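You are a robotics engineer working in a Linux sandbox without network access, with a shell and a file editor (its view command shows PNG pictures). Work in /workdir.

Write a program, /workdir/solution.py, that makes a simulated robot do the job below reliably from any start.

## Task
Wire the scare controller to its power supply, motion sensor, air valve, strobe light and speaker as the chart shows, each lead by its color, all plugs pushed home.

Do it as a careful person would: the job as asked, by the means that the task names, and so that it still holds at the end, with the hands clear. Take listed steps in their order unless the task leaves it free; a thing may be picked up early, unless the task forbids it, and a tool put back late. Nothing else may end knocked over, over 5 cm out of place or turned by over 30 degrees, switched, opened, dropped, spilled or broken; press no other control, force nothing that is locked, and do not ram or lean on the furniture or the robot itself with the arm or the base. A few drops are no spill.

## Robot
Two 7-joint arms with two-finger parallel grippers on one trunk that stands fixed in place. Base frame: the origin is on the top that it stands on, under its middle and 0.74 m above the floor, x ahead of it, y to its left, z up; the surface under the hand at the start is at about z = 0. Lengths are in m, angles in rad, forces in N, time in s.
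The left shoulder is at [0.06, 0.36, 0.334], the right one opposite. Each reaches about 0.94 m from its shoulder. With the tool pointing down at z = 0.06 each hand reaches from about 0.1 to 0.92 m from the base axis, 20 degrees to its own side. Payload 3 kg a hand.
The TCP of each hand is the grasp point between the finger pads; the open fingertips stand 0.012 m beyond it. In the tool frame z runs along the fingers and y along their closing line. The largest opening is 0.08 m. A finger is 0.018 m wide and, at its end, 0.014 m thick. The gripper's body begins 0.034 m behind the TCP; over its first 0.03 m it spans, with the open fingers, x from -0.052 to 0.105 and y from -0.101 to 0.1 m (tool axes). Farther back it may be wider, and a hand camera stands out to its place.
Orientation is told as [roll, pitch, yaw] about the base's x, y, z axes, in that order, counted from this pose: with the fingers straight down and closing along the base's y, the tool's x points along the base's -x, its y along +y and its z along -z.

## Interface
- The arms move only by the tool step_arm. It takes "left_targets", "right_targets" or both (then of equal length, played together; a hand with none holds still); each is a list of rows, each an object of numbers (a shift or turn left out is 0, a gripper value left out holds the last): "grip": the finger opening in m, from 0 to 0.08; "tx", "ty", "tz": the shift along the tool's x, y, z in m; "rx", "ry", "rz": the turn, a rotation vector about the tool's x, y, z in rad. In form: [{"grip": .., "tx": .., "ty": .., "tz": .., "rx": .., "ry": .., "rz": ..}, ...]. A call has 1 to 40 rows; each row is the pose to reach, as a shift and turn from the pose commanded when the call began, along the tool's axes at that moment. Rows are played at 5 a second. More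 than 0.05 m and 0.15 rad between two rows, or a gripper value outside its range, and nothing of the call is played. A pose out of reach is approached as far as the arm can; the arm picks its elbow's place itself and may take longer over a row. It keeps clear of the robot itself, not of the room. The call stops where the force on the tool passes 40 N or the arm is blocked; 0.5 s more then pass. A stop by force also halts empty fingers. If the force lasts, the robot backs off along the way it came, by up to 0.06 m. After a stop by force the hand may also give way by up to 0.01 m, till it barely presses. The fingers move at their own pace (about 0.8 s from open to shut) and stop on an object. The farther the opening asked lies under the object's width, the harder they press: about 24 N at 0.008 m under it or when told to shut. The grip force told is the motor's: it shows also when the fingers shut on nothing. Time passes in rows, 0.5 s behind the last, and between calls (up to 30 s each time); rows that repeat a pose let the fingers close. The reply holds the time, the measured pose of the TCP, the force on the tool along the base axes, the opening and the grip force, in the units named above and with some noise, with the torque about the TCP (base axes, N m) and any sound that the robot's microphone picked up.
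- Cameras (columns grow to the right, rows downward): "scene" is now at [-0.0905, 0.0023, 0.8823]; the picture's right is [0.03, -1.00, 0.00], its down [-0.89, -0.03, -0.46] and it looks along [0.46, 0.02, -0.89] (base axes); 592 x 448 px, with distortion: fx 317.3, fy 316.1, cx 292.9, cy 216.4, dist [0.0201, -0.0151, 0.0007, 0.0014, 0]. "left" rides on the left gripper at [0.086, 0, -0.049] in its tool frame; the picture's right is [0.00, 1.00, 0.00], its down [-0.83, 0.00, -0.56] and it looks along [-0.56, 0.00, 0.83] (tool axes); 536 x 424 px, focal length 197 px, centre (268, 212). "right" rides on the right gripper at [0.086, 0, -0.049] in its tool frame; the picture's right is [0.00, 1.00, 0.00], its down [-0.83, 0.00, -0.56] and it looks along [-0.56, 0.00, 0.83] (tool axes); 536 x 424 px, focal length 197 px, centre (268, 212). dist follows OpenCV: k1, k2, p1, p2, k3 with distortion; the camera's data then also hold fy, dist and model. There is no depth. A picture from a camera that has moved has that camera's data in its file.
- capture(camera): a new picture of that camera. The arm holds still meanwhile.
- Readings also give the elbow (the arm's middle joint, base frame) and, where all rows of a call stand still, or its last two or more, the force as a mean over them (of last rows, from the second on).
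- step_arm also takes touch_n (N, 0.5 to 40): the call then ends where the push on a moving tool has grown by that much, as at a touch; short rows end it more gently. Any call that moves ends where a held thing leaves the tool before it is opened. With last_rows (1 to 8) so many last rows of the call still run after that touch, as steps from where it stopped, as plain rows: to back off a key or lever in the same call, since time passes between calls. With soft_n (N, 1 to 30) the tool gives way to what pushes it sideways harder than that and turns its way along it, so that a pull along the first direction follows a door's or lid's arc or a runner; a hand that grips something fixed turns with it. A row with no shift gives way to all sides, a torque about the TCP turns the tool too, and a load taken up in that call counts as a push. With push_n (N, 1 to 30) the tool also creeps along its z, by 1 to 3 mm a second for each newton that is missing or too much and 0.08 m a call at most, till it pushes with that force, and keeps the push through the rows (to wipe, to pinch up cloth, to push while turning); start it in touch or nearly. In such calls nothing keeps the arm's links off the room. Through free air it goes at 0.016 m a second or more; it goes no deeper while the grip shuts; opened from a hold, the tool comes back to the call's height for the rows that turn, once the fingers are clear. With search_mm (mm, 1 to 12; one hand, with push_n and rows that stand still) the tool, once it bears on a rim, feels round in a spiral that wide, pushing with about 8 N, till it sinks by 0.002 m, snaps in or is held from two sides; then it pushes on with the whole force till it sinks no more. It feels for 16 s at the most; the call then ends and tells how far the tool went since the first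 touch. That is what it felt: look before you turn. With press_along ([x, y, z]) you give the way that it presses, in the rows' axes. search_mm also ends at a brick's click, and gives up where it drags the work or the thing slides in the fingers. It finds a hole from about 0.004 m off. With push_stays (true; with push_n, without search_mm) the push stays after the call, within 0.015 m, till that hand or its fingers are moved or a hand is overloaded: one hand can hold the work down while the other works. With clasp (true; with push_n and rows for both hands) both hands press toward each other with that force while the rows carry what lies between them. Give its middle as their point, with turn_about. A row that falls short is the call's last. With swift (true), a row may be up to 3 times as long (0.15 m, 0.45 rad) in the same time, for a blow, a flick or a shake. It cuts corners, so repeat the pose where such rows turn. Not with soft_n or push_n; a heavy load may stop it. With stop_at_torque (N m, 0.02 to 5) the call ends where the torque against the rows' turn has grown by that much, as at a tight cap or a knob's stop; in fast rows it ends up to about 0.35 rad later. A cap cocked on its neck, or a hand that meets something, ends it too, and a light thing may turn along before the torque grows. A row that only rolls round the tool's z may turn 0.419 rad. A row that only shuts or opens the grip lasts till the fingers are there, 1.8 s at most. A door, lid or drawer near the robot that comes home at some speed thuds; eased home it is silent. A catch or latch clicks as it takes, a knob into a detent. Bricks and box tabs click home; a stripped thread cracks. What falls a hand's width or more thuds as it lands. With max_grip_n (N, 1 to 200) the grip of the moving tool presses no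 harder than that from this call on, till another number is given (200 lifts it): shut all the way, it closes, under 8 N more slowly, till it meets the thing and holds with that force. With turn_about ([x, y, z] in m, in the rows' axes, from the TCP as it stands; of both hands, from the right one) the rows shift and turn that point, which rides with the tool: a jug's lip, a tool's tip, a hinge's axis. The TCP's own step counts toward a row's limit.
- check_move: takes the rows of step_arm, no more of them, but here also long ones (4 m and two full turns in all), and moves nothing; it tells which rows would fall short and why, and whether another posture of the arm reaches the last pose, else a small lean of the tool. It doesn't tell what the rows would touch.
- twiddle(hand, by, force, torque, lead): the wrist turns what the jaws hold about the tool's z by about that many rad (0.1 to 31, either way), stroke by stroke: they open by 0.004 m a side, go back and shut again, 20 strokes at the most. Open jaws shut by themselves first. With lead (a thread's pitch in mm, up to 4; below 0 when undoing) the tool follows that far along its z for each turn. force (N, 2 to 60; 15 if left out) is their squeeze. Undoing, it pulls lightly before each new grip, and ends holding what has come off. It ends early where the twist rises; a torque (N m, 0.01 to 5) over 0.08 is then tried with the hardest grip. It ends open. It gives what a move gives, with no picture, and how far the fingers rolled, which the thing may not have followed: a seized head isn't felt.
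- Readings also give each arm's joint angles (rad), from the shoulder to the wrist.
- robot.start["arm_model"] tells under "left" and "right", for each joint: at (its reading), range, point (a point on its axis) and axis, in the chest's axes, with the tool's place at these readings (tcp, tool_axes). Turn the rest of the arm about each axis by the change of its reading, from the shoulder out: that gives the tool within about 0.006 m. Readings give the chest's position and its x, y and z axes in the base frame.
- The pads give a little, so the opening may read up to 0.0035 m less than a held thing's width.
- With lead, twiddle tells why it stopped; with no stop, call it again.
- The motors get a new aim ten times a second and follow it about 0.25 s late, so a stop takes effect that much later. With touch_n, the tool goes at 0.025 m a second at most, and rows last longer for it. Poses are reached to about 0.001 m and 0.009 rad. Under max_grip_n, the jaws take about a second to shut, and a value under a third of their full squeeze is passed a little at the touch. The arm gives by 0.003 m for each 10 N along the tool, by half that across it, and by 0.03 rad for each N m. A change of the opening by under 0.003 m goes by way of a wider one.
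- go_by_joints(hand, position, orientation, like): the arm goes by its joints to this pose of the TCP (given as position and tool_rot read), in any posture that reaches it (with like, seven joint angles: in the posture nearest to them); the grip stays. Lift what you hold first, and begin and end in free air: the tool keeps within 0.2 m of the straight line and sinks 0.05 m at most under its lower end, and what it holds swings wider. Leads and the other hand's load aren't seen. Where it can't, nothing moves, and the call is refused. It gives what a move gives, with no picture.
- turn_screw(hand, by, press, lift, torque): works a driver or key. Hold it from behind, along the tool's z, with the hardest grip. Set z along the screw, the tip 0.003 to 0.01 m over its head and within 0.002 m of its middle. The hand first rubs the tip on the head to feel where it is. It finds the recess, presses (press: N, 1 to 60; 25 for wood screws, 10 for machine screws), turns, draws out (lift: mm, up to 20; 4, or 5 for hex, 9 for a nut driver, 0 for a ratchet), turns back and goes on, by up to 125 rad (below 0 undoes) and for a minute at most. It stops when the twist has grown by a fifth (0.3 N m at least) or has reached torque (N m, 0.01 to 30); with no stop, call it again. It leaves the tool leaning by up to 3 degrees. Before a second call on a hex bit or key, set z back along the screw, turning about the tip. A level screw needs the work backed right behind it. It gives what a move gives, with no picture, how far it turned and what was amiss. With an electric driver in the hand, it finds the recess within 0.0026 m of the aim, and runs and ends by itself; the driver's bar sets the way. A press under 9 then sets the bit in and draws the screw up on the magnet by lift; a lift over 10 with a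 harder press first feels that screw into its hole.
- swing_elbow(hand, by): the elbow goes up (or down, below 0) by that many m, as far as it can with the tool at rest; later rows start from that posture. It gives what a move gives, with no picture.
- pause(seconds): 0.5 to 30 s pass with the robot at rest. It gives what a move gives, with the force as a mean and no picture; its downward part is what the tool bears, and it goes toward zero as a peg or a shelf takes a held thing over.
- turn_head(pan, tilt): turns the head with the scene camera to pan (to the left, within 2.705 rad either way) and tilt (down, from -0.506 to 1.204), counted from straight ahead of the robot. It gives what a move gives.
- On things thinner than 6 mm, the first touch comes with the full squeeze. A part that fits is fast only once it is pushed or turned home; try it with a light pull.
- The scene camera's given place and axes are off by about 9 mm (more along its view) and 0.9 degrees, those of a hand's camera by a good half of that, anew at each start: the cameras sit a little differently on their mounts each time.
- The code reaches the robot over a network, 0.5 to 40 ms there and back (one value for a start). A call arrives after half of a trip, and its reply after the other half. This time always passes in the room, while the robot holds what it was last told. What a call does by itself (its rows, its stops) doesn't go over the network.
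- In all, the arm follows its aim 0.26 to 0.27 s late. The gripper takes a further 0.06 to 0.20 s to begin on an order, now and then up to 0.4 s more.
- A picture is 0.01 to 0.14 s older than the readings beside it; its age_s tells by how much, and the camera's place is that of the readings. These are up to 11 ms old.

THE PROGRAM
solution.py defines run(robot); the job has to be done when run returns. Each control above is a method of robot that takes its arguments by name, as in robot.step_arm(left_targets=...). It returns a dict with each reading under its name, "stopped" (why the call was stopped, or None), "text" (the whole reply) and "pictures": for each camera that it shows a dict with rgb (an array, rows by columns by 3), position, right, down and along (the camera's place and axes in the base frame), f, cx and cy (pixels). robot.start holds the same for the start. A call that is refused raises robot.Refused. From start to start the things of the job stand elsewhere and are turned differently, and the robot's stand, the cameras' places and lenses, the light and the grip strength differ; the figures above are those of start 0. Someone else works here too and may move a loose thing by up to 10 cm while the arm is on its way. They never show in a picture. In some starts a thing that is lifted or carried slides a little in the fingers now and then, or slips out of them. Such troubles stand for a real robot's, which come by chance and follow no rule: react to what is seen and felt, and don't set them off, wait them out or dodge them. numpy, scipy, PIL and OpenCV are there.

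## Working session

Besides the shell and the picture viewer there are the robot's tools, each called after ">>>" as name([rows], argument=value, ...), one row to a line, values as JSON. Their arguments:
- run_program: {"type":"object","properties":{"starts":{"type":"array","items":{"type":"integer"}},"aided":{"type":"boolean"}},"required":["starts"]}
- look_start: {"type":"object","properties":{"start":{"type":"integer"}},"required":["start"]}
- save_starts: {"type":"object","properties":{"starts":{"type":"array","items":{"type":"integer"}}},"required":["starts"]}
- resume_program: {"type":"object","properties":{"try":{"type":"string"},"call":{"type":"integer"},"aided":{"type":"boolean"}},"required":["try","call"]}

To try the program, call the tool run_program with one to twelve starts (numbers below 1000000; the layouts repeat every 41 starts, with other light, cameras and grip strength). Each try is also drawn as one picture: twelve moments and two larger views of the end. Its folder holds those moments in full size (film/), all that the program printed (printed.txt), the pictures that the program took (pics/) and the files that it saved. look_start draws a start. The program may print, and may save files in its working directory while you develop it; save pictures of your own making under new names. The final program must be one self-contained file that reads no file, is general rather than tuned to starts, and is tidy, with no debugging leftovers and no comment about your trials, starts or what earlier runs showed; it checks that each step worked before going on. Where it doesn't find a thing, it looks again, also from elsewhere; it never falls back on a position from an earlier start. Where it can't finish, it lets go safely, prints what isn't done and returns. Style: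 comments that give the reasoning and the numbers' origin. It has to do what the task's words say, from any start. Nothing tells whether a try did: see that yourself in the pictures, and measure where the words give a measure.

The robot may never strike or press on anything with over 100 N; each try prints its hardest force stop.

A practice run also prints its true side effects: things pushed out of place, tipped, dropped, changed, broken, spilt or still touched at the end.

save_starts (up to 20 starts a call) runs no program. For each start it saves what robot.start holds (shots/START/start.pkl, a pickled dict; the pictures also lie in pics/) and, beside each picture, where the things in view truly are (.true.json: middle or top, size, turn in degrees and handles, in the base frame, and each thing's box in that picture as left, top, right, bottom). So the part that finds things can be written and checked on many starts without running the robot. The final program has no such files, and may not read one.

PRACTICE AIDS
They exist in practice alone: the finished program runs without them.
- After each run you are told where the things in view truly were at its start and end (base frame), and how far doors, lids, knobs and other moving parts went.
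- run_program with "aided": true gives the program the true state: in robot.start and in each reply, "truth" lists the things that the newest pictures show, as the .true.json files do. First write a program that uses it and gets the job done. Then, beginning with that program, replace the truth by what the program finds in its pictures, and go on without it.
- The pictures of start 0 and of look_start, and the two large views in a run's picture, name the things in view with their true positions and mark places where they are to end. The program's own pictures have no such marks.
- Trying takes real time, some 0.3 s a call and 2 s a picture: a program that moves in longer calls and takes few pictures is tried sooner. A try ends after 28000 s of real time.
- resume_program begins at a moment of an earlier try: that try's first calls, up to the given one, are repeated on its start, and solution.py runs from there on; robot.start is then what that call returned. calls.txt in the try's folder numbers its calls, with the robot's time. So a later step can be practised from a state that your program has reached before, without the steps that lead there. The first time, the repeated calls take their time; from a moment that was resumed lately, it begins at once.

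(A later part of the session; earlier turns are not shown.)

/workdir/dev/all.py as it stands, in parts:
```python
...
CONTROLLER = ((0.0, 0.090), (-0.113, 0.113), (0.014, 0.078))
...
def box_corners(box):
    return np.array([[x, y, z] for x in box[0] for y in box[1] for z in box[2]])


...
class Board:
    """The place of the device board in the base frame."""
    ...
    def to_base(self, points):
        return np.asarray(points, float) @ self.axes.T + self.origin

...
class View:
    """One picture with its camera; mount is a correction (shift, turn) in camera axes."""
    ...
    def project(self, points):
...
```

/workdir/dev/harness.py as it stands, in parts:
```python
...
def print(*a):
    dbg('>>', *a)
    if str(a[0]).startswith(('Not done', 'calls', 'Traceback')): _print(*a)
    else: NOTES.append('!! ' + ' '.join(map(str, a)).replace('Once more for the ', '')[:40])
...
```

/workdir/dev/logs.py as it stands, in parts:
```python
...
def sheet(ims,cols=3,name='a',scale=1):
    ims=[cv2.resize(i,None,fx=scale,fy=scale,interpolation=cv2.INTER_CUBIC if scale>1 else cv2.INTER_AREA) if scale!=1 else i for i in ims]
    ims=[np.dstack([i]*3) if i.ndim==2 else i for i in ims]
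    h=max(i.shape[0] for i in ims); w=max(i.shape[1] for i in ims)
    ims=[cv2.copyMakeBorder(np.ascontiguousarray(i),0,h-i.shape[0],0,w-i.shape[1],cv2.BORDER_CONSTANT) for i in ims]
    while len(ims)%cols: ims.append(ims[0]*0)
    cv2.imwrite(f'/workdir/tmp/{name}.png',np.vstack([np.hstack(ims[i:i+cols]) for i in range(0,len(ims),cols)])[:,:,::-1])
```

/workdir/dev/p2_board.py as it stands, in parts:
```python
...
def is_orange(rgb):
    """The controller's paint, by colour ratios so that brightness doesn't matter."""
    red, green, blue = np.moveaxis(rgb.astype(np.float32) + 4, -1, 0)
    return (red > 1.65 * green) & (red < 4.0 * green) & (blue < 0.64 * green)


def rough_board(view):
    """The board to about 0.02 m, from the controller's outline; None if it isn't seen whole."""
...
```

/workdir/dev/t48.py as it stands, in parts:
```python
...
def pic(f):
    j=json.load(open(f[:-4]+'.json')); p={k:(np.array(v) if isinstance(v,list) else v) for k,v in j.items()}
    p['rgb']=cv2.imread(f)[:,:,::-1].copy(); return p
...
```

```bash
cd /workdir/dev; cat p1_geom.py; cat t48.py
```

```text
"""Wire the scare controller as its chart shows.

The hand cameras measure the board, read the chart and map the leads by colour.  Then, again
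and again: look at the bench, choose one step and carry it out.  A step takes a plug to its
socket, or first lays it where it can be taken well.  Nothing is assumed to have stayed where it
was, so a failed step only leads to another look.  At the end every plug is pressed home.
"""
import collections
import dataclasses
import functools
import itertools

import cv2
import numpy as np
from scipy import ndimage, sparse
from scipy.optimize import least_squares, minimize
from scipy.sparse.csgraph import dijkstra
from scipy.spatial.transform import Rotation

# ---------------------------------------------------------------- the job's things
# Board frame: origin on the bench under the controller's middle socket, x into the
# devices' front faces, y to the left, z up.  Sizes were measured in hand-camera
# pictures and by touch; where the board stands is found anew in every run.
SOCKET_Y = np.array([0.270, 0.170, 0.088, 0.044, 0.0, -0.044, -0.088, -0.170, -0.263, -0.370])
SOCKET_Z = 0.042
SOCKETS = np.stack([np.zeros(10), SOCKET_Y, np.full(10, SOCKET_Z)], axis=1)
CONTROLLER = ((0.0, 0.090), (-0.113, 0.113), (0.014, 0.078))
PLATE = ((-0.013, 0.110), (-0.416, 0.333), (0.0, 0.014))
DEVICES = ((0.0, 0.100), (-0.410, 0.320), (0.0, 0.078))
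WALL_Y = -0.600
FIXTURES = [PLATE, DEVICES,
            ((0.010, 0.050), (0.150, 0.190), (0.0, 0.098)),          # the sensor's dome
            ((0.028, 0.070), (-0.192, -0.148), (0.0, 0.112)),        # the valve's fittings
            ((-0.228, 0.100), (0.381, 0.700), (0.0, 0.020)),         # the stand of other parts
            ((-0.228, 0.100), (0.395, 0.700), (0.0, 0.100)),         # and what is on it
            ((-0.600, 0.400), (-0.900, WALL_Y), (0.0, 2.0))]         # the wall on the right
SEATED_PLUG = ((-0.042, 0.0), (-0.0095, 0.0095), (-0.009, 0.009))    # about its socket
CABLE_LENGTH = {"yellow": 0.43, "red": 0.43, "green": 0.50, "blue": 0.43, "black": 0.43}

HANDS = ("left", "right")
DOWN = np.diag([-1.0, 1.0, -1.0])        # the tool's axes at zero roll, pitch and yaw
CAMERA = np.array([0.086, 0.0, -0.049])  # in tool axes


def shoulder(side):
    return np.array([0.06, 0.36 * side, 0.334])


def turn_z(angle):
    c, s = np.cos(angle), np.sin(angle)
    return np.array([[c, -s, 0.0], [s, c, 0.0], [0.0, 0.0, 1.0]])


def make_pose(position, yaw=0.0, lean=0.0, roll=0.0):
    """A tool pose: it faces along yaw with its camera behind, the fingers lean forward,
    and the whole hand is then rolled about the level line that it faces along."""
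    return np.array([*position, yaw, lean, roll], float)


def tool_axes(pose):
    return Rotation.from_euler("ZXY", [pose[3], pose[5], -pose[4]]).as_matrix() @ DOWN


def shifted(pose, shift):
    return pose + np.r_[shift, 0.0, 0.0, 0.0]


def at_height(pose, z):
    return shifted(pose, [0.0, 0.0, z - pose[2]])


def heading(angle):
    return np.array([np.cos(angle), np.sin(angle), 0.0])


def wrap(angle):
    return (angle + np.pi) % (2 * np.pi) - np.pi


def box_corners(box):
    return np.array([[x, y, z] for x in box[0] for y in box[1] for z in box[2]])


def patch_of(xs, ys, z=0.0):
    """A level grid of points."""
    return np.stack(np.meshgrid(xs, ys, [z], indexing="ij"), axis=-1)[:, :, 0]


class Board:
    """The place of the device board in the base frame."""

    def __init__(self, x, y, yaw):
        self.origin = np.array([x, y, 0.0])
        self.yaw = yaw
        self.axes = turn_z(yaw)

    def to_base(self, points):
        return np.asarray(points, float) @ self.axes.T + self.origin

    def from_base(self, points):
        return (np.asarray(points, float) - self.origin) @ self.axes

    def socket(self, index):
        return self.to_base(SOCKETS[index])

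    def entry(self, index):
        """Where the cable leaves a plug that sits in this socket."""
        return self.to_base(SOCKETS[index] - [0.04, 0.0, 0.0])

    def depth(self, points):
        """How far the points lie in front of the devices."""
        return -self.from_base(points)[..., 0]


class View:
    """One picture with its camera; mount is a correction (shift, turn) in camera axes."""

    def __init__(self, picture, mount=np.zeros(6)):
        self.picture = picture
        self.rgb = picture["rgb"]
        axes = np.stack([picture[k] for k in ("right", "down", "along")], axis=1)
        self.position = picture["position"] + axes @ mount[:3]
        self.axes = axes @ Rotation.from_rotvec(mount[3:]).as_matrix()
        self.focal = np.array([picture["f"], picture.get("fy", picture["f"])])
        self.centre = np.array([picture["cx"], picture["cy"]]) - 0.5
        self.dist = picture.get("dist")
        self.dark = np.zeros(self.rgb.shape[:2], np.uint8)   # where black can't be told
        self.blind = np.zeros_like(self.dark)                # where no loose lead can

    def shares(self):
        shares = colour_shares(self.rgb)
        shares["black"] *= 1 - self.dark
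        return shares

    def mark(self, mask, corners):
        """Draw a convex thing into one of the masks."""
        pairs = np.array(list(itertools.combinations(corners, 2)))
        points = np.linspace(pairs[:, 0], pairs[:, 1], 30).reshape(-1, 3)
        points = points[(points - self.position) @ self.axes[:, 2] > 0.02]
        if len(points):
            cv2.fillConvexPoly(mask, cv2.convexHull(np.int32(self.project(points).round())), 1)

    def trusted(self, pixels, colour):
        at = pixels[:, 1], pixels[:, 0]
        return (1.0 - self.blind[at]) * (1.0 - self.dark[at] * (colour == "black"))

    def slant(self, points):
        """The tangent of the angle between the vertical and the line of sight."""
        line = self.position - points
        return np.linalg.norm(line[..., :2], axis=-1) / line[..., 2]

    def project(self, points):
        local = (np.asarray(points, float) - self.position) @ self.axes
        flat = local[..., :2] / np.maximum(local[..., 2:], 1e-3)
        if self.dist is not None:
            k1, k2, p1, p2, k3 = self.dist
            x, y = flat[..., 0], flat[..., 1]
            r2 = np.minimum(x * x + y * y, 2.0)
            gain = 1 + r2 * (k1 + r2 * (k2 + r2 * k3))
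            flat = np.stack([x * gain + 2 * p1 * x * y + p2 * (r2 + 2 * x * x),
                             y * gain + p1 * (r2 + 2 * y * y) + 2 * p2 * x * y], axis=-1)
        return flat * self.focal + self.centre

    def on_level(self, pixels, z):
        """Where the rays through these pixels meet the height z (distortion left out)."""
        flat = (np.asarray(pixels, float) - self.centre) / self.focal
        rays = np.concatenate([flat, np.ones_like(flat[..., :1])], axis=-1) @ self.axes.T
        return self.position + rays * (z - self.position[2]) / np.minimum(rays[..., 2:], -1e-3)

    def sample(self, image, points, outside=0.0):
        """The image's values at a 2-D array of points in space."""
        pixels = np.clip(self.project(points), -1e4, 1e4).astype(np.float32)
        return cv2.remap(image, pixels[..., 0], pixels[..., 1], cv2.INTER_LINEAR,
                         borderMode=cv2.BORDER_CONSTANT, borderValue=(outside,) * 4)
from lib import *
import json,glob
def pic(f):
    j=json.load(open(f[:-4]+'.json')); p={k:(np.array(v) if isinstance(v,list) else v) for k,v in j.items()}
    p['rgb']=cv2.imread(f)[:,:,::-1].copy(); return p
if __name__=='__main__':
    d='/workdir/runs/022_start94/pics/'
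    print(json.load(open(d+'008_left.json')))
    B=rough_board(View(pic(d+'000_scene.png'))); print(B.origin,B.yaw)
    S=[]; M=np.zeros(6); ims=[]
    for k,n in enumerate(('008','011','013','016','018')):
        p=pic(d+n+'_left.png'); v=View(p,M); s=sight_sockets(v,B,k==0); print(n,list(s),round_marks(v,B).round(3).tolist())
        im=p['rgb'].copy()
        for q in v.project(B.socket(range(10))): cv2.circle(im,np.int32(q.round()).tolist(),2,(0,255,0),-1)
        ims.append(im)
        if len(s)>=3:
            S.append(('left',p,s)); B,m=adjust(B,S); M=m['left']; print(B.origin,B.yaw,M*1000)
    sheet(ims+[pic(d+'000_scene.png')['rgb']],3)
```

```bash
cd /workdir/dev; cat p7_job.py
```

```text
# ---------------------------------------------------------------- the job
DOWNWARD = -0.594    # at this lean the hand's camera looks straight down
SNAG_N = 4.0         # a lead weighs next to nothing, and 7.5 N pull a plug out of its socket
HOME_N = 20.0        # a plug that is well in line goes home with 9 N
ALL_SOCKETS = frozenset(range(len(SOCKETS)))


class Job:
    def __init__(self, robot):
        self.robot, self.reading = robot, robot.start
        self.hands = [Hand(self, "left", 1), Hand(self, "right", -1)]
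        self.hand = None                 # the one at work; the other waits up at its side
        self.board = self.wiring = self.ways = None
        self.colour = None               # of the lead that is being dealt with
        self.taken_at = None             # the pose in which the held lead was picked up
        self.awkward = []                # the kinds of grasp that went wrong, and where
        self.tried = set()               # the sockets to which a plug has been brought,
        self.filled = set()              # those in which it sits,
        self.felt = set()                # those checked by touch since a lead was last moved,
        self.caught = set()              # and those whose plug is known to lie under a lead
        self.mishaps = collections.Counter()
        # For each socket, the grasps that have failed on its plug where that lies now.
        self.failures = collections.defaultdict(collections.Counter)

    # ---- getting about
    def over_board(self, x, y, z, yaw=0.0, lean=0.0):
        return make_pose(self.board.to_base([x, y, z]), self.board.yaw + yaw, lean)

    def park(self, hand):
        if hand.pose[1] * hand.side < 0.0:
            hand.travel(make_pose([0.42, 0.06 * hand.side, 0.30]))
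        hand.travel(make_pose([0.50, 0.33 * hand.side, 0.55]))

    def use(self, hand):
        """Only one arm at a time is over the bench, mostly on the other's side: there it has
        room to lean and turn, while close to its own base it has not."""
        if hand is not self.hand:
            if self.hand:
                self.park(self.hand)
            self.hand = hand
            hand.travel(make_pose([0.42, 0.06 * hand.side, 0.30]))

    def look_from(self, pose, hold=2):
        self.hand.try_move(pose, grip=0.08, hold=hold)
        return self.hand.look()

    # ---- learning the place
    def find_board(self):
        for hand in self.hands:
            self.park(hand)
        self.board = rough_board(View(self.robot.start["pictures"]["scene"]))
        for pan in (0.0, 0.4, -0.4):
            if self.board is None:
                self.reading = self.robot.turn_head(pan=pan, tilt=1.05)
                picture = self.robot.capture(camera="scene")["pictures"]["scene"]
                self.board = rough_board(View(picture))
        if self.board is None:
            raise Trouble("the controller is not in sight")

    def calibrate(self):
        """Measure the board and each hand camera's true mount on the empty sockets.  A mount's
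        shift shows only when the hand turns, hence the slanted views."""
        sightings = []

        def sight(pose, rough=False):
            view = self.look_from(pose, hold=3)
            sockets = sight_sockets(view, self.board, rough)
            if len(sockets) >= 3:
                sightings.append((self.hand.name, view.picture, sockets))
                self.board, mounts = adjust(self.board, sightings)
                dbg("sockets", list(sockets), self.board.origin, self.board.yaw, mounts[self.hand.name] * 1000)
                for hand in self.hands:
                    hand.mount = mounts[hand.name]
            return len(sockets) >= 3

        for hand in self.hands:
            hand.elbow_room = self.board.from_base(shoulder(hand.side))[1] > WALL_Y + 0.4
            self.use(hand)
            side = -hand.side
            self.read_wiring()
            if not any(sight(self.over_board(x, y, 0.15, 0.0, 0.2), rough=True)
                       for x, y in ((-0.05, 0.0), (-0.02, 0.02), (-0.08, -0.02))):
                raise Trouble("the controller's sockets are not in sight")
            views = [(-0.03, 0.04 * side, 0.115, -0.7 * side, 0.35), (-0.10, 0.0, 0.11, 0.0, -0.2),
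                     (-0.03, -0.04 * side, 0.115, 0.7 * side, 0.35),
                     (-0.04, 0.21 * side - 0.03, 0.11, 0.0, 0.3)]
            if sum(sight(self.over_board(*view)) for view in views) < 3:
                raise Trouble("too few sockets were seen to measure the board")
        if self.wiring is None:
            raise Trouble("the chart could not be read")
        self.ways = {socket: ways_to_socket(self.board, socket, self.hands)
                     for socket in ALL_SOCKETS}

    def read_wiring(self):
        for x, y in ((0.0, 0.0), (0.02, -0.04), (0.02, 0.04), (-0.03, 0.0)):
            if self.wiring is None:
                view = self.look_from(self.over_board(x, y, 0.24, 0.0, 0.7), 0)
                self.wiring = read_chart(view, self.board)

    def colour_of(self, socket):
        return next(colour for colour, sockets in self.wiring.items() if socket in sockets)

    def survey(self):
        """Two views from 0.3 m straight above cover the bench; a vain look shifts the next."""
        nudge = 0.03 * np.sin(2.0 * self.mishaps["look"])
        poses = [self.over_board(-0.03 - abs(nudge), y + nudge, HIGH_Z, 0.0, DOWNWARD)
                 for y in (0.13, -0.22)]
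        for pose in poses:
            pose[1] = self.hand.side * max(self.hand.side * pose[1], -0.22)      # within reach
        poses.sort(key=lambda pose: abs(pose[1] - self.hand.pose[1]))
        self.hand.travel(poses[0])
        return [self.look_from(pose) for pose in poses]

    def look_down_on(self, point, first):
        """A view from some 0.2 m straight above the point, by the first hand if it gets there;
        None if neither does."""
        hands = sorted(self.hands, key=lambda hand: hand is not first)
        for hand, turn, lean in itertools.product(hands, (0.0, 0.8, 1.6), (DOWNWARD, -0.3, 0.0)):
            pose = make_pose(point, -hand.side * turn, lean)
            pose = at_height(shifted(pose, -tool_axes(pose) @ CAMERA), 0.14)
            if (hand.reaches(pose, 0.015) and not hand.strain(pose)
                    and Obstacles(self.board).gap(pose, 0.08) > 0.01):
                self.use(hand)
                return self.look_from(pose)
        return None

    # ---- choosing
    def loose_ends(self, bench, colour):
        """(plug, socket) for the lead's free ends: the left plug goes to the left socket."""
        sockets = [socket for socket in self.wiring[colour] if socket not in self.filled]
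        plugs = bench.plugs[colour][:len(sockets)]
        if len(plugs) < len(sockets):
            # A plug is hidden.  It is taken to lie where its cable goes out of sight.
            if plugs:
                start = plugs[0].place([-0.025, 0.0, 0.0])
            elif len(sockets) == 1:
                mate = sum(self.wiring[colour]) - sockets[0]
                start = self.board.entry(mate)
            else:
                start = self.board.to_base(GRID.reshape(-1, 3)[bench.maps[colour].argmax()])
            course = bench.trace(colour, start)
            if len(course) < 20:
                return []
            dx, dy, _ = course[-1] - course[-10]
            end = Plug(colour, course[-1], turn_z(np.arctan2(dy, dx)))
            plugs = plugs + [end.changed([0.025, 0, 0, 0, 0, 0])]
        return list(zip(sorted(plugs, key=lambda plug: -plug.centre[1]), sockets))

    def fate_of_mate(self, mate, step):
        """What speaks against plugging this end first: past a bend of 0.1 m, the stiff cable
        pushes its other plug away, perhaps to where the hands can hardly take it.  Next to the
        board it would be pushed askew, so from there it is fetched beforehand."""
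        before, after = (np.linalg.norm(mate.centre - end)
                         for end in (step.plug.centre, self.board.entry(step.socket)))
        pushed = before - after - 0.10
        return (3.0 * max(pushed, 0.0) + 1.5 * (abs(mate.place([pushed, 0.0, 0.0])[1]) > 0.36)
                + 3.0 * (step.place is None and self.board.depth(mate.centre) < 0.06))

    def overhung(self, points, colour, depth, margin=0.0):
        """Whether this lead would hang over the points, up to this depth, once it is plugged
        in: it leaves each socket straight ahead, and then bends toward the other."""
        x, y, _ = self.board.from_base(points).T
        inward = [(y - SOCKET_Y[socket]) * way for socket, way in zip(self.wiring[colour], (-1, 1))
                  if socket not in self.filled]
        return (-x < depth) & np.any(abs(np.array(inward) - 0.012) < 0.052 + margin, axis=0)

    def make_room(self, bench, ends):
        """A step that fetches another lead's plug from where the present lead will hang, or
        None.  So near the board, the fingers could hardly get at it afterwards."""
        for colour in ends:
            for plug, socket in ends[colour] if colour != self.colour else ():
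                tries = self.mishaps[socket, "moved"] + sum(self.failures[socket].values())
                if plug.match and tries < 3 and self.overhung(plug.centre, self.colour, 0.115):
                    step = Planner(self, bench, plug, socket, self.colour).lay_elsewhere()
                    dbg("room", colour, socket, plug.centre, step and (round(float(step.cost), 2), step.grasp.kind, step.grasp.hand.name, step.place))
                    if step and step.cost < 3.0:
                        return step
        return None

    def choose(self, bench):
        ends = {colour: self.loose_ends(bench, colour) for colour, sockets in self.wiring.items()
                if not self.filled.issuperset(sockets)}

        # One lead is finished before the next, unless it keeps giving trouble: taken by turns,
        # they would get braided.  The one nearest the board goes first, while no plugs stand
        # out of the sockets above it.
        def urgency(colour):
            depths = [self.board.depth(plug.centre) for plug, _ in ends[colour]]
            return self.mishaps[colour] // 7, colour != self.colour, min(depths, default=1.0)

        for colour in sorted(ends, key=urgency):
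            steps = []
            for plug, socket in ends[colour]:
                planner = Planner(self, bench, plug, socket)
                step = planner.best_step()
                if step:
                    step.cost += sum(self.fate_of_mate(mate, step)
                                     for mate, _ in ends[colour] if mate is not plug)
                    steps.append(step)
                dbg("option", colour, socket, plug.centre, round(np.degrees(plug.yaw)), "m%.2f c%.2f" % (plug.match, plug.covered), "pinned", planner.pinned_at, planner.crossed, step and (round(float(step.cost), 2), step.grasp.kind, step.grasp.hand.name, step.place))
            if steps:
                self.colour = colour
                step = min(steps, key=lambda step: step.cost)
                return (step.place is None and self.make_room(bench, ends)) or step
        return None

    def plan(self, views):
        """The next step, or None.  Once leads hang in the air, only a view from straight above
        shows what lies under them, so the choice is thought over again with such views."""
        for looks in range(4):
            bench = Bench(views, self.board)
            step = self.choose(bench)
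            if step:
                things = [(step.plug, 0.15), (step.thing, 0.3)] if self.filled else []
            else:
                things = [(plug, 0.15) for colour in HUES
                          for plug, _ in self.loose_ends(bench, colour)]
            unsure = [thing.centre for thing, most in things
                      if min(view.slant(thing.centre) for view in views) > most]
            if not unsure or looks == 3:
                break
            view = self.look_down_on(unsure[0], step.grasp.hand if step else self.hand)
            if view is None:
                note("no top view")
                break
            views = views + [view]
        return step

    # ---- handling
    def aim(self, step, views):
        """The thing to be taken, as the close views show it."""
        thing = step.thing
        if step.grasp.kind == CABLE:
            patch = patch_of(np.linspace(-0.012, 0.012, 13), np.linspace(-0.008, 0.008, 33))
            own = views[-1].sample(views[-1].shares[thing.colour], thing.place(patch))
            if (own.max(axis=1) > 0.5).mean() < 0.5:
                raise Trouble("the cable is not where it was")
            along, across, _ = patch.reshape(-1, 3).T
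            slope, aside = np.polyfit(along, across, 1, w=own.ravel())
            return thing.changed([0.0, aside, 0.0, 0.0, 0.0, np.clip(slope, -0.1, 0.1)])
        # One view can't tell height from distance; two, from different heights, can.
        spread = (0.003, 0.003, 0.002, 0.2, 0.1, 0.1) if len(views) > 1 else LYING
        guess = Plug(thing.colour, [*thing.centre[:2], 0.0075], turn_z(thing.yaw))
        plug = fit_plug(views, guess, spread)
        dbg("aim", len(views), plug.centre, np.degrees([plug.yaw, np.arcsin(plug.axes[2, 0])]), "m%.2f c%.2f" % (plug.match, plug.covered), truth_near(plug))
        if plug.match < 0.6 or np.linalg.norm(plug.centre - thing.centre) > 0.012:
            raise Trouble("the plug is not where it was")
        plug.centre[2] = max(plug.centre[2], PLUG_HALF_WIDTH)
        return plug

    def check_reach(self, step):
        """Ask the robot itself whether the arm can make the whole step."""
        hand, pose = self.hand, step.grasp.pose(step.thing, step.yaw)
        route = [shifted(pose, [0.0, 0.0, 0.09]), pose]
        if step.place is None:
            held = in_tool_axes(step.thing, pose)
            route += [route[0], self.inspection_pose(step.socket)] + [
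                socket_pose(self.board, step.socket, held, gap, step.roll)
                for gap in (STAND_OFF, -0.003)]
        else:
            route += [step.place, at_height(step.place, CARRY_Z)]
        # Its rows are rotation vectors, which can't tell turns of more than half a circle.
        yaws = np.array(route)[:, 3]
        if max(abs(yaws - hand.pose[3])) > 2.5:
            midway = at_height(route[0], 0.15)
            midway[3] = (min(yaws) + max(yaws)) / 2
            hand.try_move(midway)
        if not hand.can_follow(*route):
            self.failures[step.socket][step.grasp.kind, hand] += 1
            raise Trouble("the arm can't make that move")

    def take(self, step):
        """Come straight down on the thing, looking twice, and shut.  Gives it in tool axes."""
        hand, grasp, thing = self.hand, step.grasp, step.thing
        pose = grasp.pose(thing, step.yaw)
        views, route = [], [at_height(pose, 0.13)]
        for height in (0.09, 0.032):
            hand.move(*route, shifted(pose, [0.0, 0.0, height]), grip=grasp.opening, hold=2)
            views.append(hand.look())
            thing = self.aim(step, views)
            pose, route = grasp.pose(thing, step.yaw), []
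        hand.move(shifted(pose, [0.0, 0.0, 0.017]))
        # A cable or a plug's ends give the fingers only 3 or 4 mm to hold: these go by touch.
        deeper = 0.002 if grasp.kind in (ALONG, CABLE) else 0.0
        above = hand.lower(shifted(pose, [0.0, 0.0, -deeper]), 3.0) - deeper
        least, most = HELD_WIDTH[grasp.kind]
        if grasp.kind == CABLE and 0.0025 < above < 0.005:
            # A finger stands on another cable; this one may lie high enough all the same.
            note("high hold")
            hand.move(shifted(hand.pose, [0.0, 0.0, 0.0005]))
        elif above > 0.003:
            raise Trouble("a finger landed on something")
        if grasp.kind == CABLE and np.linalg.norm(thing.centre - step.plug.centre) < 0.04:
            most = 0.016                 # the sleeve will do as well
        self.felt.clear()
        hand.grip(0.0)
        held = in_tool_axes(thing, hand.pose)
        # Turning between the pads, a plug may wedge against the board: the hand gives way.
        force = hand.read("ft_force")
        if np.linalg.norm(force[:2]) > SNAG_N:
            note("wedged", force)
            hand.try_move(shifted(hand.pose, 0.001 * np.r_[np.clip(force[:2], -15, 15), 2.0]))
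        if not least < hand.width < most:
            raise Trouble(f"the fingers shut to {hand.width:.4f} m")
        self.taken_at = hand.pose
        return held

    def try_carry(self, step, *waypoints, **options):
        """Move with the lead in hand, slowly enough to stop when it snags on another; tells
        whether it got through.  A lead that keeps snagging is in the end drawn a little harder,
        even if that loosens a plug, which is then pressed home again."""
        limit = SNAG_N + np.clip(2.0 * self.mishaps[step.socket, "snag"] - 2.0, 0.0, 6.0)
        if self.hand.try_move(*waypoints, step=0.02, touch_n=float(limit), **options):
            return True
        if "force on the tool" not in (self.reading["stopped"] or ""):
            raise Trouble(self.reading["stopped"] or "a pose is out of reach")
        return False

    def carry(self, step, *waypoints, **options):
        if not self.try_carry(step, *waypoints, **options):
            self.caught.add(step.socket)
            self.mishaps[step.socket, "snag"] += 1
            raise Trouble("it snagged on something")

    def lay_down(self, step):
        hand, lift = self.hand, step.grasp.lift
        self.mishaps[step.socket, "moved"] += 1
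        self.caught.discard(step.socket)
        if step.grasp.kind != CABLE:
            self.carry(step, shifted(hand.pose, lift), shifted(step.place, lift))
        elif not self.try_carry(step, shifted(hand.pose, lift), shifted(step.place, lift)):
            # Going low, the fingers may have run into a lead that hangs: they step over it.
            note("stepping over")
            height = hand.pose[2] + 0.03
            back = shifted(hand.pose, 0.1 * (self.taken_at - hand.pose)[:3] * [1, 1, 0])
            hand.move(back)
            self.carry(step, at_height(back, height), at_height(step.place, height))
        hand.try_move(shifted(step.place, [0.0, 0.0, 0.014]), step=0.02)
        hand.lower(shifted(step.place, [0.0, 0.0, 0.001]))
        hand.grip(step.grasp.opening)
        self.failures[step.socket].clear()

    def inspection_pose(self, socket, attempt=0):
        """In front of the socket, tipped so that the held plug shows against the bench.  What
        lies there may blur its outline, so each further attempt has another background."""
        y = SOCKET_Y[socket] - 0.035 * attempt * np.copysign(1.0, SOCKET_Y[socket] + 0.01)
        pose = self.over_board(-0.11 - 0.015 * attempt, y, CARRY_Z, 0.0, -0.5)
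        for _ in range(30):
            if self.hand.reaches(pose, 0.005):
                break
            pose[1] -= 0.01 * np.sign(pose[1])
        return pose

    def inspect(self, step, held):
        """How the plug sits between the fingers now (to 0.8 mm and a degree), in tool axes."""
        view, pose = self.hand.look(), self.hand.pose
        axes = tool_axes(pose)
        # The pads centre and square the plug; it can only slide and tip between them.
        tip = np.arctan2(held.axes[2, 0], -held.axes[0, 0])
        square = Rotation.from_euler("y", tip).as_matrix() @ DOWN
        guess = Plug(held.colour, pose[:3] + axes @ (held.centre * [1, 0, 1]), axes @ square)
        plug = fit_plug([view], guess, (0.002, 0.0005, 0.003, 0.2, 0.12, 0.02), held=True)
        dbg("held", held.centre, np.degrees(tip), "prior", truth_near(guess), "seen", truth_near(plug), "m%.2f c%.2f" % (plug.match, plug.covered))
        if plug.covered > 0.12:
            self.caught.add(step.socket)
            raise Trouble("another lead hangs over the plug")
        return in_tool_axes(plug if plug.match > 0.75 else guess, pose)

    def heard_snap(self):
        return any("snap" in sounds for sounds in self.reading["text"].split("heard:")[1:])

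    def push(self, step, held):
        """Push the held plug into the socket; tells whether it was heard to snap in."""
        hand = self.hand

        def at(gap):
            return socket_pose(self.board, step.socket, held, gap, step.roll)

        askew = abs(tool_axes(at(0.0))[2] @ held.axes[:, 0]) > 0.08
        if askew or Obstacles(self.board).gap(at(0.0), 0.024) < 0.0:
            raise Trouble("the plug has tipped too far in the fingers")
        # The joints stop a little beyond their aim, so the hand ends 1 mm off, each time in the
        # same way if it goes on in the same direction: it closes in along the pin, in stages.
        self.carry(step, at_height(at(0.04), 0.09), at(0.04))
        hand.move(at(0.03))
        hand.move(at(STAND_OFF))
        self.tried.add(step.socket)
        # The first touch is light: a firm push on the rim would tip the plug in the fingers.
        hand.try_move(at(-0.002), step=0.002, touch_n=5.0)
        dbg("pushed", (at(0)[:3] - hand.pose[:3]) * 1000, self.heard_snap())
        if not hand.holding:
            raise Trouble("the plug has slipped from the fingers")
        snapped = self.heard_snap()
        hand.press(heading(self.board.yaw), HOME_N, **({} if snapped else {"search_mm": 6.0}))
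        dbg("searched", (at(0)[:3] - hand.pose[:3]) * 1000, self.heard_snap())
        if snapped or self.heard_snap():
            return True
        note("missed", ((at(0)[:3] - hand.pose[:3]) * 1000).round())
        hand.try_move(shifted(hand.pose, -0.016 * heading(self.board.yaw)), step=0.005)
        return False

    def plug_in(self, step, held):
        hand = self.hand
        # Drawing back along the cable while lifting keeps it slack.
        route = [shifted(hand.pose, [0.0, 0.0, 0.02]),
                 at_height(shifted(hand.pose, -0.015 * step.thing.axes[:, 0]), CARRY_Z)]
        for attempt in range(3):
            self.carry(step, *route, self.inspection_pose(step.socket, attempt), hold=1)
            held = self.inspect(step, held)
            if self.push(step, held):
                self.filled.add(step.socket)
                self.caught.discard(step.socket)
                self.failures[step.socket].clear()
                hand.withdraw(0.026)
                return
            if not hand.holding:
                break
            route = [at_height(hand.pose, CARRY_Z)]
        raise Trouble("the plug did not go in")

    def press_home(self, socket):
        """Feel for the plug in this socket and push it home: a tug on a lead can draw a plug
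        out by a few millimetres, without a sound and hardly to be seen."""
        ways = self.ways[socket]
        hand, lean = min(ways, key=lambda way: ways[way][1] + abs(way[1] - LEAN)
                         + 0.1 * (way[0] is not self.hand))
        retries = min(self.mishaps[socket, "press"], 2)
        self.mishaps[socket, "press"] += 1
        self.use(hand)
        # Held 5 mm farther back than for plugging in, it has room to be pushed by 10 mm.  If a
        # cable is in the fingers' way, they next come down closer together and farther back.
        opening, back = 0.028 - 0.003 * retries, 0.005 + 0.006 * retries
        pose = socket_pose(self.board, socket, well_held(lean), back, ways[hand, lean][0])
        hand.move(at_height(pose, CARRY_Z), shifted(pose, [0.0, 0.0, 0.018]), grip=opening)
        if hand.lower(pose) > 0.004:
            raise Trouble("a finger landed on something")
        hand.grip(0.0)
        self.filled.discard(socket)
        if 0.011 < hand.width < 0.020:                       # up to its width across corners
            self.filled.add(socket)
            hand.press(heading(self.board.yaw), HOME_N)
            dbg("pressed", socket, (hand.pose - pose)[:3] * 1000, self.heard_snap())
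            if self.heard_snap(): note("reseated", socket)  # dbg(
        else: note("absent", socket)  # dbg(
        self.felt.add(socket)
        del self.mishaps[socket, "press"]
        hand.withdraw(opening)

    def let_go(self):
        """Put a lead that is still held back where it lay, open, and lift the hand clear."""
        hand, spot, self.taken_at = self.hand, self.taken_at, None
        if hand.holding and spot is not None:
            above = shifted(spot, [0.0, 0.0, 0.014])
            at_socket = (hand.pose[2] > 0.04 and self.board.depth(hand.pose[:3]) < 0.07
                         and np.linalg.norm((hand.pose - spot)[:2]) > 0.02)
            height = CARRY_Z if at_socket else max(hand.pose[2], above[2])
            hand.try_move(at_height(hand.pose, height), at_height(spot, height), above,
                          step=0.02, touch_n=3 * SNAG_N)
            hand.lower(at_height(hand.pose, spot[2] + 0.001))
        if hand.holding:
            hand.grip(min(hand.width + 0.008, 0.08))
        hand.rise()

    def carry_out(self, step):
        note("step", self.reading["clock"], step.thing.colour, step.socket, step.grasp.kind, step.grasp.hand.name[0], "in" if step.place is None else "move", round(step.cost, 2))
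        dbg(step.grasp, step.yaw, step.roll)
        try:
            self.use(step.grasp.hand)
            self.check_reach(step)
            held = self.take(step)
            if step.place is None:
                self.plug_in(step, held)
            else:
                self.lay_down(step)
        except (Trouble, self.robot.Refused) as trouble:
            print(f"Once more for the {step.plug.colour} lead: {trouble}")
            self.failures[step.socket][step.grasp.kind] += 1
            self.mishaps[step.plug.colour] += 1
            self.awkward.append((step.grasp.kind, step.thing.centre))

    def work(self):
        """One look at the bench and what follows from it; tells whether anything is left to do."""
        views = self.survey()
        doubtful = [socket for socket in self.tried - self.felt if self.mishaps[socket, "doubt"] < 3
                    and shows_seated(views, self.board, socket, self.colour_of(socket))
                    != (socket in self.filled)]
        if doubtful: note("doubt", doubtful)  # dbg(
        self.mishaps.update((socket, "doubt") for socket in doubtful)
        if not doubtful and self.filled != ALL_SOCKETS and self.mishaps["look"] < 6:
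            step = self.plan(views)
            if step:
                self.carry_out(step)
            else:
                note("no step")
                self.mishaps["look"] += 1
            return True
        # Each hand begins at the far end, so that the other is needed only for the last few.
        sockets = doubtful or [s for s in self.filled - self.felt if self.mishaps[s, "press"] < 3]
        sockets.sort(reverse=self.hand.side > 0)
        for socket in sockets:
            self.press_home(socket)
        return bool(sockets)

    def wire(self):
        for _ in range(80):              # an easy bench takes about 20 rounds
            if enough(self): return  # dbg(
            try:
                if not self.work():
                    return
            except (Trouble, self.robot.Refused) as trouble:
                print(f"Looking again: {trouble}")
            except (ValueError, cv2.error) as error:         # a fit had too little to go on
                print(f"Looking again, from elsewhere: {error}")
                self.mishaps["look"] += 1
            self.let_go()


def run(robot):
    job = Job(robot)
    try:
        job.find_board()
        job.calibrate()
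        job.wire()
    except (Trouble, robot.Refused) as trouble:
        print(f"Stopped: {trouble}")
    try:
        if job.hand:
            job.let_go()
            job.park(job.hand)
    except (Trouble, robot.Refused) as trouble:
        print(f"The arm could not be parked: {trouble}")
    if job.wiring is None:
        print("Not done: no lead has been plugged in.")
        return
    for socket in sorted(ALL_SOCKETS - (job.filled & job.felt)):
        state = "has not been pressed home" if socket in job.filled else "is not plugged in"
        print(f"Not done: the {job.colour_of(socket)} plug for socket {socket + 1} "
              f"from the left {state}.")
    if job.filled & job.felt == ALL_SOCKETS:
        print("All ten plugs sit where the chart shows them, and each was pressed home.")
```

```bash
cd /workdir/dev; cat p5_hand.py; cat lib.py ed.py logs.py harness.py
```

```text
# ---------------------------------------------------------------- moving
LEAN = 0.26          # lifts the hand's front over the devices, and keeps its camera off the bench
CARRY_Z = 0.105      # the hand and a held plug pass over the devices
HIGH_Z = 0.22        # a move by joints may sink 0.05 m and tilt; the devices are 0.112 m high


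class Trouble(Exception):
    """A step did not work out; the bench is looked at anew."""


class Hand:
    """One arm.  Every move is reckoned from the measured pose, so errors don't add up."""

    def __init__(self, job, name, side):
        self.job, self.robot, self.name, self.side = job, job.robot, name, side
        self.mount = np.zeros(6)
        self.yaw = 0.0                   # counted on through half turns, like the wrist joint
        self.elbow_room = False

    def read(self, what):
        return np.array(self.job.reading[f"{self.name}_{what}"], float)

    @property
    def pose(self):
        yaw, roll, pitch = Rotation.from_euler("xyz", self.read("tool_rot")).as_euler("ZXY")
        return make_pose(self.read("position"), self.yaw + wrap(yaw - self.yaw), -pitch, roll)

    @property
    def width(self):
        return float(self.read("gripper_width"))

    @property
    def holding(self):
        return self.width > 0.001 and self.read("grasp_force") > 3.0

    @property
    def elbow_out(self):
        return self.side * (self.read("elbow") - shoulder(self.side))[1]

    @staticmethod
    def wrist(pose):
        return pose[:3] - 0.207 * tool_axes(pose)[:, 2]

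    def span(self, pose):
        """From the shoulder to the last but one joint, which lies 0.088 m aside of the wrist."""
        x, y, z = (self.wrist(pose) - shoulder(self.side)) @ tool_axes(pose)
        return np.hypot(np.hypot(x, y) - 0.088, z)

    def roll(self, pose):
        """About how far the last joint is turned in."""
        arm = self.wrist(pose) - shoulder(self.side)
        return self.side * (np.arctan2(arm[1], arm[0]) - pose[3])

    def crowding(self, pose):
        """The shift that gives the wrist enough room beside the other arm's shoulder."""
        away = (self.wrist(pose) - shoulder(-self.side)) * [1, 1, 0]
        return away * max(0.19 / np.linalg.norm(away) - 1, 0.0)

    def reaches(self, pose, margin=0.0):
        """A quick judgement from the arm's model: the elbow's range gives spans of 0.213 to
        0.719 m, and the last joint rolls from -2.08 to 3.65 rad.  Under 0.25 m or -1.9 rad, and
        sooner if the hand leans far, the arm helps itself by swinging its elbow out."""
        span, roll = self.span(pose), self.roll(pose)
        least_span, least_roll = 0.25 + 0.5 * max(pose[4] - LEAN, 0.0), -1.9
        if self.elbow_room:
            least_span, least_roll = 0.235, max(-2.4, -1.7 - 15 * (span - 0.235))
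        return least_span + margin < span < 0.708 - margin and least_roll < roll < 3.4

    def strain(self, pose):
        """A cost for poses that fold the arm or its wrist tightly, or crowd the other arm."""
        return (0.5 * (self.span(pose) < 0.3) + 0.5 * (self.roll(pose) < -1.9)
                + 20 * np.linalg.norm(self.crowding(pose)))

    def rows(self, poses, grip=None):
        start = self.pose
        axes = tool_axes(start)
        rows = []
        for pose in poses:
            shift = axes.T @ (pose[:3] - start[:3])
            turn = Rotation.from_matrix(axes.T @ tool_axes(pose)).as_rotvec()
            row = dict(zip(("tx", "ty", "tz", "rx", "ry", "rz"), map(float, np.r_[shift, turn])))
            if grip is not None:
                row["grip"] = float(grip)
            rows.append(row)
        return {self.name + "_targets": rows}

    def eased(self, pose):
        """On its way high over the bench, the hand leans back where the arm would fold tightly."""
        tight = 0.0 if self.elbow_room else max(0.262 - self.span(pose), 0.0)
        return pose - [0, 0, 0, 0, min(6.0 * tight, 0.3) * ramp(pose[2], 0.06, 0.085), 0]

    def path(self, waypoints, step, turn):
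        def between(stations, slack):
            poses = [self.pose]
            for pose in stations:
                shift, spin = np.linalg.norm((pose - poses[-1]).reshape(2, 3), axis=1)
                count = np.ceil(max(shift / step, spin / turn, 1) / slack)
                poses += list(np.linspace(poses[-1], pose, int(count) + 1)[1:])
            return poses[1:]

        return between(map(self.eased, between(waypoints, 1.0)), 1.07)

    def can_follow(self, *waypoints):
        try:
            reply = self.robot.check_move(**self.rows(self.path(waypoints, 0.25, 1.0)))
        except self.robot.Refused:
            return False
        return "fall short" not in reply["text"]

    def play(self, poses, grip=None, **options):
        """One call; tells whether it ran to its end."""
        reply = self.job.reading = self.robot.step_arm(**self.rows(poses, grip), **options)
        self.yaw = poses[-1][3]
        self.yaw = self.pose[3]
        return not reply["stopped"] and "out of reach" not in reply["text"]

    def try_move(self, *waypoints, grip=None, step=0.04, hold=0, **options):
        poses = self.path(waypoints, step, 0.125)
        poses += [poses[-1]] * hold
        while poses:
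            changes = np.diff([self.pose, *poses], axis=0).reshape(-1, 2, 3)
            moved, turned = np.cumsum(np.linalg.norm(changes, axis=2), axis=0).T
            # A call has 40 rows at most, and its rotation vectors must stay under half a turn.
            count = min(40, np.searchsorted(turned, 2.7))
            if not self.elbow_room:
                # The elbow may stray as far as the wrist goes.  Beside the wall it is looked
                # after every little while, and set upright again.
                if self.elbow_out > 0.05 and self.pose[2] > 0.075:
                    note("swing", round(self.elbow_out, 2))
                    self.job.reading = self.robot.swing_elbow(hand=self.name, by=0.1)
                room = max(0.12 - self.elbow_out, 0.06)
                count = min(count, max(np.searchsorted(moved + 0.2 * turned, room), 2))
            if not self.play(poses[:count], grip, **options):
                return False
            poses = poses[count:]
        return True

    def move(self, *waypoints, **options):
        if not self.try_move(*waypoints, **options):
            raise Trouble(self.job.reading["stopped"] or "a pose is out of reach")

    def rise(self):
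        """Lift the hand well clear of the bench; tells whether it is up."""
        if self.pose[2] < HIGH_Z - 0.01:
            self.try_move(shifted(self.pose, [0.0, 0.0, 0.02]),
                          at_height(shifted(self.pose, self.crowding(self.pose)), HIGH_Z))
        return self.pose[2] >= HIGH_Z - 0.01

    def travel(self, pose):
        """Go to a pose high over the bench and arrive with the elbow upright.  Left to
        itself, the elbow wanders from move to move, and in time it would meet the wall."""
        if not self.rise():
            note("cannot rise")
            self.try_move(at_height(pose, self.pose[2] + 0.15))
        inward = -self.roll(make_pose(pose[:3]))
        turn = Rotation.from_matrix(tool_axes(pose) @ DOWN).as_euler("xyz")
        try:
            self.job.reading = self.robot.go_by_joints(
                hand=self.name, position=pose[:3].tolist(), orientation=turn.tolist(),
                like=[inward, 0.3, 0.0, 1.9, 0.0, 1.2, inward])
            self.yaw = pose[3]
        except self.robot.Refused:
            note("go_by_joints refused")
            self.move(pose)
        if self.job.reading["stopped"]:
            raise Trouble(self.job.reading["stopped"])

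    def lower(self, pose, touch_n=4.0):
        """Go down the last bit gently; gives how far above the pose the hand has ended."""
        creep = [shifted(pose, [0.0, 0.0, 0.001 * mm]) for mm in range(4, -1, -1)]
        self.try_move(*creep, step=0.0025, touch_n=touch_n)
        return self.pose[2] - pose[2]

    def press(self, direction, force, **options):
        along = direction @ tool_axes(self.pose)
        self.play([self.pose] * 5, push_n=force, press_along=along.tolist(), **options)

    def grip(self, opening):
        if not self.play([self.pose], opening):              # a stop halts the fingers too
            self.play([self.pose], opening)

    def withdraw(self, opening):
        """Leave a plug in its socket.  A press leaves the arm's aim some 7 mm ahead of the
        hand, and the next move makes up for that: so this one must lead away from the device."""
        self.grip(opening)
        back = shifted(self.pose, -0.009 * heading(self.job.board.yaw))
        self.move(shifted(back, [0.0, 0.0, 0.003]), at_height(back, CARRY_Z + 0.01), step=0.025)

    def look(self):
        view = View(self.robot.capture(camera=self.name)["pictures"][self.name], self.mount)
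        pose, inner = self.pose, self.width / 2
        for side in (1, -1):             # the pads are dark, and they mirror any plug's colour
            finger = ((-0.0095, 0.0095), (side * (inner - 0.001), side * (inner + 0.015)),
                      (-0.034, 0.0125))
            view.mark(view.blind, pose[:3] + box_corners(finger) @ tool_axes(pose).T)
        view.dark |= view.blind
        board = self.job.board
        for box in (PLATE, DEVICES):
            view.mark(view.dark, board.to_base(box_corners(box)))
        for socket in self.job.filled:
            view.mark(view.blind, board.to_base(SOCKETS[socket] + box_corners(SEATED_PLUG)))
        return view
# offline access to a logged run
from logs import *
import re,sys
dbg=note=lambda *a:None
truth_near=lambda p:''
exec(''.join(open(f'/workdir/dev/{f}').read() for f in ('p1_geom.py','p2_board.py','p3_leads.py','p4_bench.py','p5_hand.py','p6_plan.py','p7_job.py')))
WIRING={'black':(0,3),'yellow':(1,2),'green':(4,9),'blue':(5,8),'red':(6,7)}
COL={s:c for c,ss in WIRING.items() for s in ss}
class Run:
    def __init__(s,name):
        s.name=name; s.L=load_log(name); s.txt=open(f'/workdir/runs/{name}/log.txt').read().split('\n')
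        sights=[]
        num=lambda t:np.array(t.split(),float)
        s.mount={}; cam='left'
        for l in s.txt:
            m=re.search(r'picture (\d+) (\w+)',l)
            if m: cam=m.group(2)
            if l.startswith('sockets'):
                g=re.findall(r'\[([^\]]*)\]',l); o=num(g[1]); s.mount[cam]=num(g[2])/1000
                s.board=Board(o[0],o[1],float(l.split(']')[2].split()[0]))
        class R:
            start=s.L[0]
            def capture(r,camera): return {'pictures':{camera:r.pic}}
        s.robot=R(); s.job=Job(s.robot); s.job.board=s.board; s.job.wiring=WIRING
        for h in s.job.hands: h.mount=s.mount[h.name]
    def view(s,i):
        e=s.L[i]; s.job.reading=e['reading']; s.robot.pic=e['picture']; h=s.job.hands[e['camera']=='right']; s.job.hand=h
        return h.look()
    def plugs(s,i,c=None): return [t for t in s.L[i]['truth'] or [] if t['name'].endswith('plug') and (c is None or t['name'].startswith(c))]
    def gaps(s,i):
        out={}
        for t in s.plugs(i):
            c=t['name'].split()[0]
            for k in WIRING[c]:
                d=s.board.socket(k)-t['centre']
                if abs(d[1])<0.007 and abs(d[2])<0.007 and d[0]<0.03: out[k]=0.436+0.002*(c in('yellow','green'))-t['centre'][0]
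        return out
    def surveys(s):
        return [i for i,e in enumerate(s.L) if i and 'picture' in e and e['picture']['along'][2]<-0.99 and e['picture']['position'][2]>0.28]
def sub(f,a,b):
    s=open(f).read(); assert s.count(a)==1,(f,a,s.count(a)); open(f,'w').write(s.replace(a,b))
def cut(f,a,b,new=''):
    s=open(f).read(); i=s.index(a); j=s.index(b,i); open(f,'w').write(s[:i]+new+s[j:])
import pickle,cv2,numpy as np
np.set_printoptions(suppress=True,precision=4,linewidth=200)
def load_log(run):
    L=pickle.load(open(f'/workdir/runs/{run}/log.pkl','rb'))
    for e in L:
        if e[0]=='capture': e[2]['picture']['rgb']=cv2.imdecode(e[2]['picture']['rgb'],1)
    return [e[2] for e in L]
def sheet(ims,cols=3,name='a',scale=1):
    ims=[cv2.resize(i,None,fx=scale,fy=scale,interpolation=cv2.INTER_CUBIC if scale>1 else cv2.INTER_AREA) if scale!=1 else i for i in ims]
    ims=[np.dstack([i]*3) if i.ndim==2 else i for i in ims]
    h=max(i.shape[0] for i in ims); w=max(i.shape[1] for i in ims)
    ims=[cv2.copyMakeBorder(np.ascontiguousarray(i),0,h-i.shape[0],0,w-i.shape[1],cv2.BORDER_CONSTANT) for i in ims]
    while len(ims)%cols: ims.append(ims[0]*0)
    cv2.imwrite(f'/workdir/tmp/{name}.png',np.vstack([np.hstack(ims[i:i+cols]) for i in range(0,len(ims),cols)])[:,:,::-1])


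# ---- development harness
import pickle as _pickle, time as _time, traceback as _tb
np.set_printoptions(suppress=True, precision=4, linewidth=220)
LOG = []
_out = open('log.txt', 'w'); _print = print
def dbg(*a): _print(*a, file=_out, flush=True)
def print(*a):
    dbg('>>', *a)
    if str(a[0]).startswith(('Not done', 'calls', 'Traceback')): _print(*a)
    else: NOTES.append('!! ' + ' '.join(map(str, a)).replace('Once more for the ', '')[:40])
class _Spy:
    def __init__(s, robot):
        s._r = robot; s.start = robot.start; s.Refused = robot.Refused; s.last = robot.start; s.n = 0; s.checks = 0; s.elbow = 0
        s.truth = robot.start.get('truth')
        LOG.append(('start', None, dict(robot.start)))
    def __getattr__(s, name):
        f = getattr(s._r, name)
        def call(**kw):
            s.n += 1
            r = f(**kw)
            if name == 'check_move':
                s.checks += 1
                if 'fall short' in r['text'] and VERBOSE > 1: dbg('      check:', r['text'][:260].replace('\n', ' '))
                return r
            if name == 'capture':
                s.truth = r.get('truth')
                p = dict(r['pictures'][kw['camera']])
                LOG.append(('capture', s.n, dict(camera=kw['camera'], picture=p, truth=s.truth, reading={k: v for k, v in s.last.items() if k not in ('pictures', 'arm_model')})))
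                if VERBOSE: dbg('    #%d picture %d %s' % (s.n, len(LOG) - 1, kw['camera']))
                return r
            s.last = r; s.elbow = min(s.elbow, r['right_elbow'][1])
            if r['right_elbow'][1] < -0.45: dbg('    ELBOW', r['right_elbow'], r['right_joint angles'])
            h = 'left' if 'left_targets' in kw or kw.get('hand') == 'left' else 'right'
            extra = [l for l in r['text'].split('\n') if not l.startswith(('left_', 'right_', 'chest', 'head', 'clock', 'left joint', 'right joint', 'stopped', 'hardest', 'stops so far'))]
            if VERBOSE: dbg('    #%d %s t=%.1f' % (s.n, h[0], r['clock']), r[h + '_position'], r[h + '_tool_rot'], 'F', r[h + '_ft_force'], 'w', r[h + '_gripper_width'], {k: v for k, v in kw.items() if 'targets' not in k and name != 'go_by_joints' and k != 'press_along'} or '', (r['stopped'] or '')[:110], ' '.join(extra)[:230], ('J %s' % r[h + '_joint angles']) if name == 'go_by_joints' else '')
            return r
        return call
VERBOSE = 1
_run = run
def run(robot):
    global SPY
    SPY = _Spy(robot); t = _time.time()
    try:
        _run(SPY)
    except Exception:
        print(_tb.format_exc())
    finally:
        _print('; '.join(NOTES)[-1100:])
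        print('calls', SPY.n, 'checks', SPY.checks, 'real s', round(_time.time() - t), 'clock', SPY.last['clock'], 'elbow', SPY.elbow)
        for e in LOG:
            if e[0] == 'capture': e[2]['picture']['rgb'] = cv2.imencode('.png', e[2]['picture']['rgb'])[1]
        _pickle.dump(LOG, open('log.pkl', 'wb'))
NOTES = []
def note(*a):
    dbg('==', *a); NOTES.append(' '.join(map(str, a[2:-1] if a[0] == 'step' else a)))
def truth_near(plug):
    T = [t for t in (SPY.truth or []) if t['name'] == plug.colour + ' plug']
    if not T: return ''
    t = min(T, key=lambda t: np.linalg.norm(plug.centre - t['centre']))
    c = plug.place([0.002 * (plug.colour in ('yellow', 'green')), 0, 0])
    return 'ERR %s tilt %s/%.0f yaw %s' % (((c - t['centre']) @ plug.axes * 1000).round(1), t['tilt'], 90 - np.degrees(np.arcsin(plug.axes[2, 0])), t['yaw'])
LIMIT = 2400
def enough(job):
    return job.reading['clock'] > LIMIT or sum(n.startswith('!!') for n in NOTES[-14:]) >= 10
```

```bash
cd /workdir/dev; cat > t49.py <<'E'
from t48 import *
d='/workdir/runs/022_start94/pics/'
p=pic(d+'000_scene.png'); v=View(p); B=rough_board(v); print(B.origin,B.yaw)
im=p['rgb'].copy(); m=is_orange(im)
im2=im.copy(); im2[m]=(0,255,0)
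for BB,c in ((B,(255,0,0)),(Board(0.451,B.origin[1],0),(0,0,255))):
    for q in v.project(BB.to_base(box_corners(CONTROLLER))): cv2.circle(im2,np.int32(q.round()).tolist(),1,c,-1)
c=v.project(B.origin).astype(int)
s=np.s_[c[1]-70:c[1]+40,c[0]-90:c[0]+90]
sheet([im[s],im2[s]],2,scale=4)
print({k:v for k,v in p.items() if k!='rgb'})
E
python3 t49.py; ls /workdir/runs/022_start94/ /workdir/runs/022_start94/pics; ls /workdir/runs | wc -l; ls /workdir/shots
```

```text
[0.4889 0.0421 0.    ] 0.008419337353934856
{'position': array([-0.0911, -0.0115,  0.8826]), 'right': array([-0.1639, -0.9865,  0.    ]), 'down': array([-0.8737,  0.1452, -0.4643]), 'along': array([ 0.458 , -0.0761, -0.8857]), 'f': 253.3, 'cx': 292.9, 'cy': 216.4, 'fy': 252.4, 'dist': array([ 0.0201, -0.0151,  0.0007,  0.0014,  0.    ]), 'model': 'radial', 'age_s': 0.023}
/workdir/runs/022_start94/:
calls.txt
film
film.png
pics
printed.txt
solution.py

/workdir/runs/022_start94/pics:
000_left.json
000_left.png
000_right.json
000_right.png
000_scene.json
000_scene.png
006_left.json
006_left.png
008_left.json
008_left.png
011_left.json
011_left.png
013_left.json
013_left.png
016_left.json
016_left.png
018_left.json
018_left.png
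92
0
1
10
11
12
13
14
15
16
17
18
19
2
20
21
22
23
24
25
26
27
28
29
3
30
31
32
33
34
35
36
37
38
39
4
5
6
7
8
9
```

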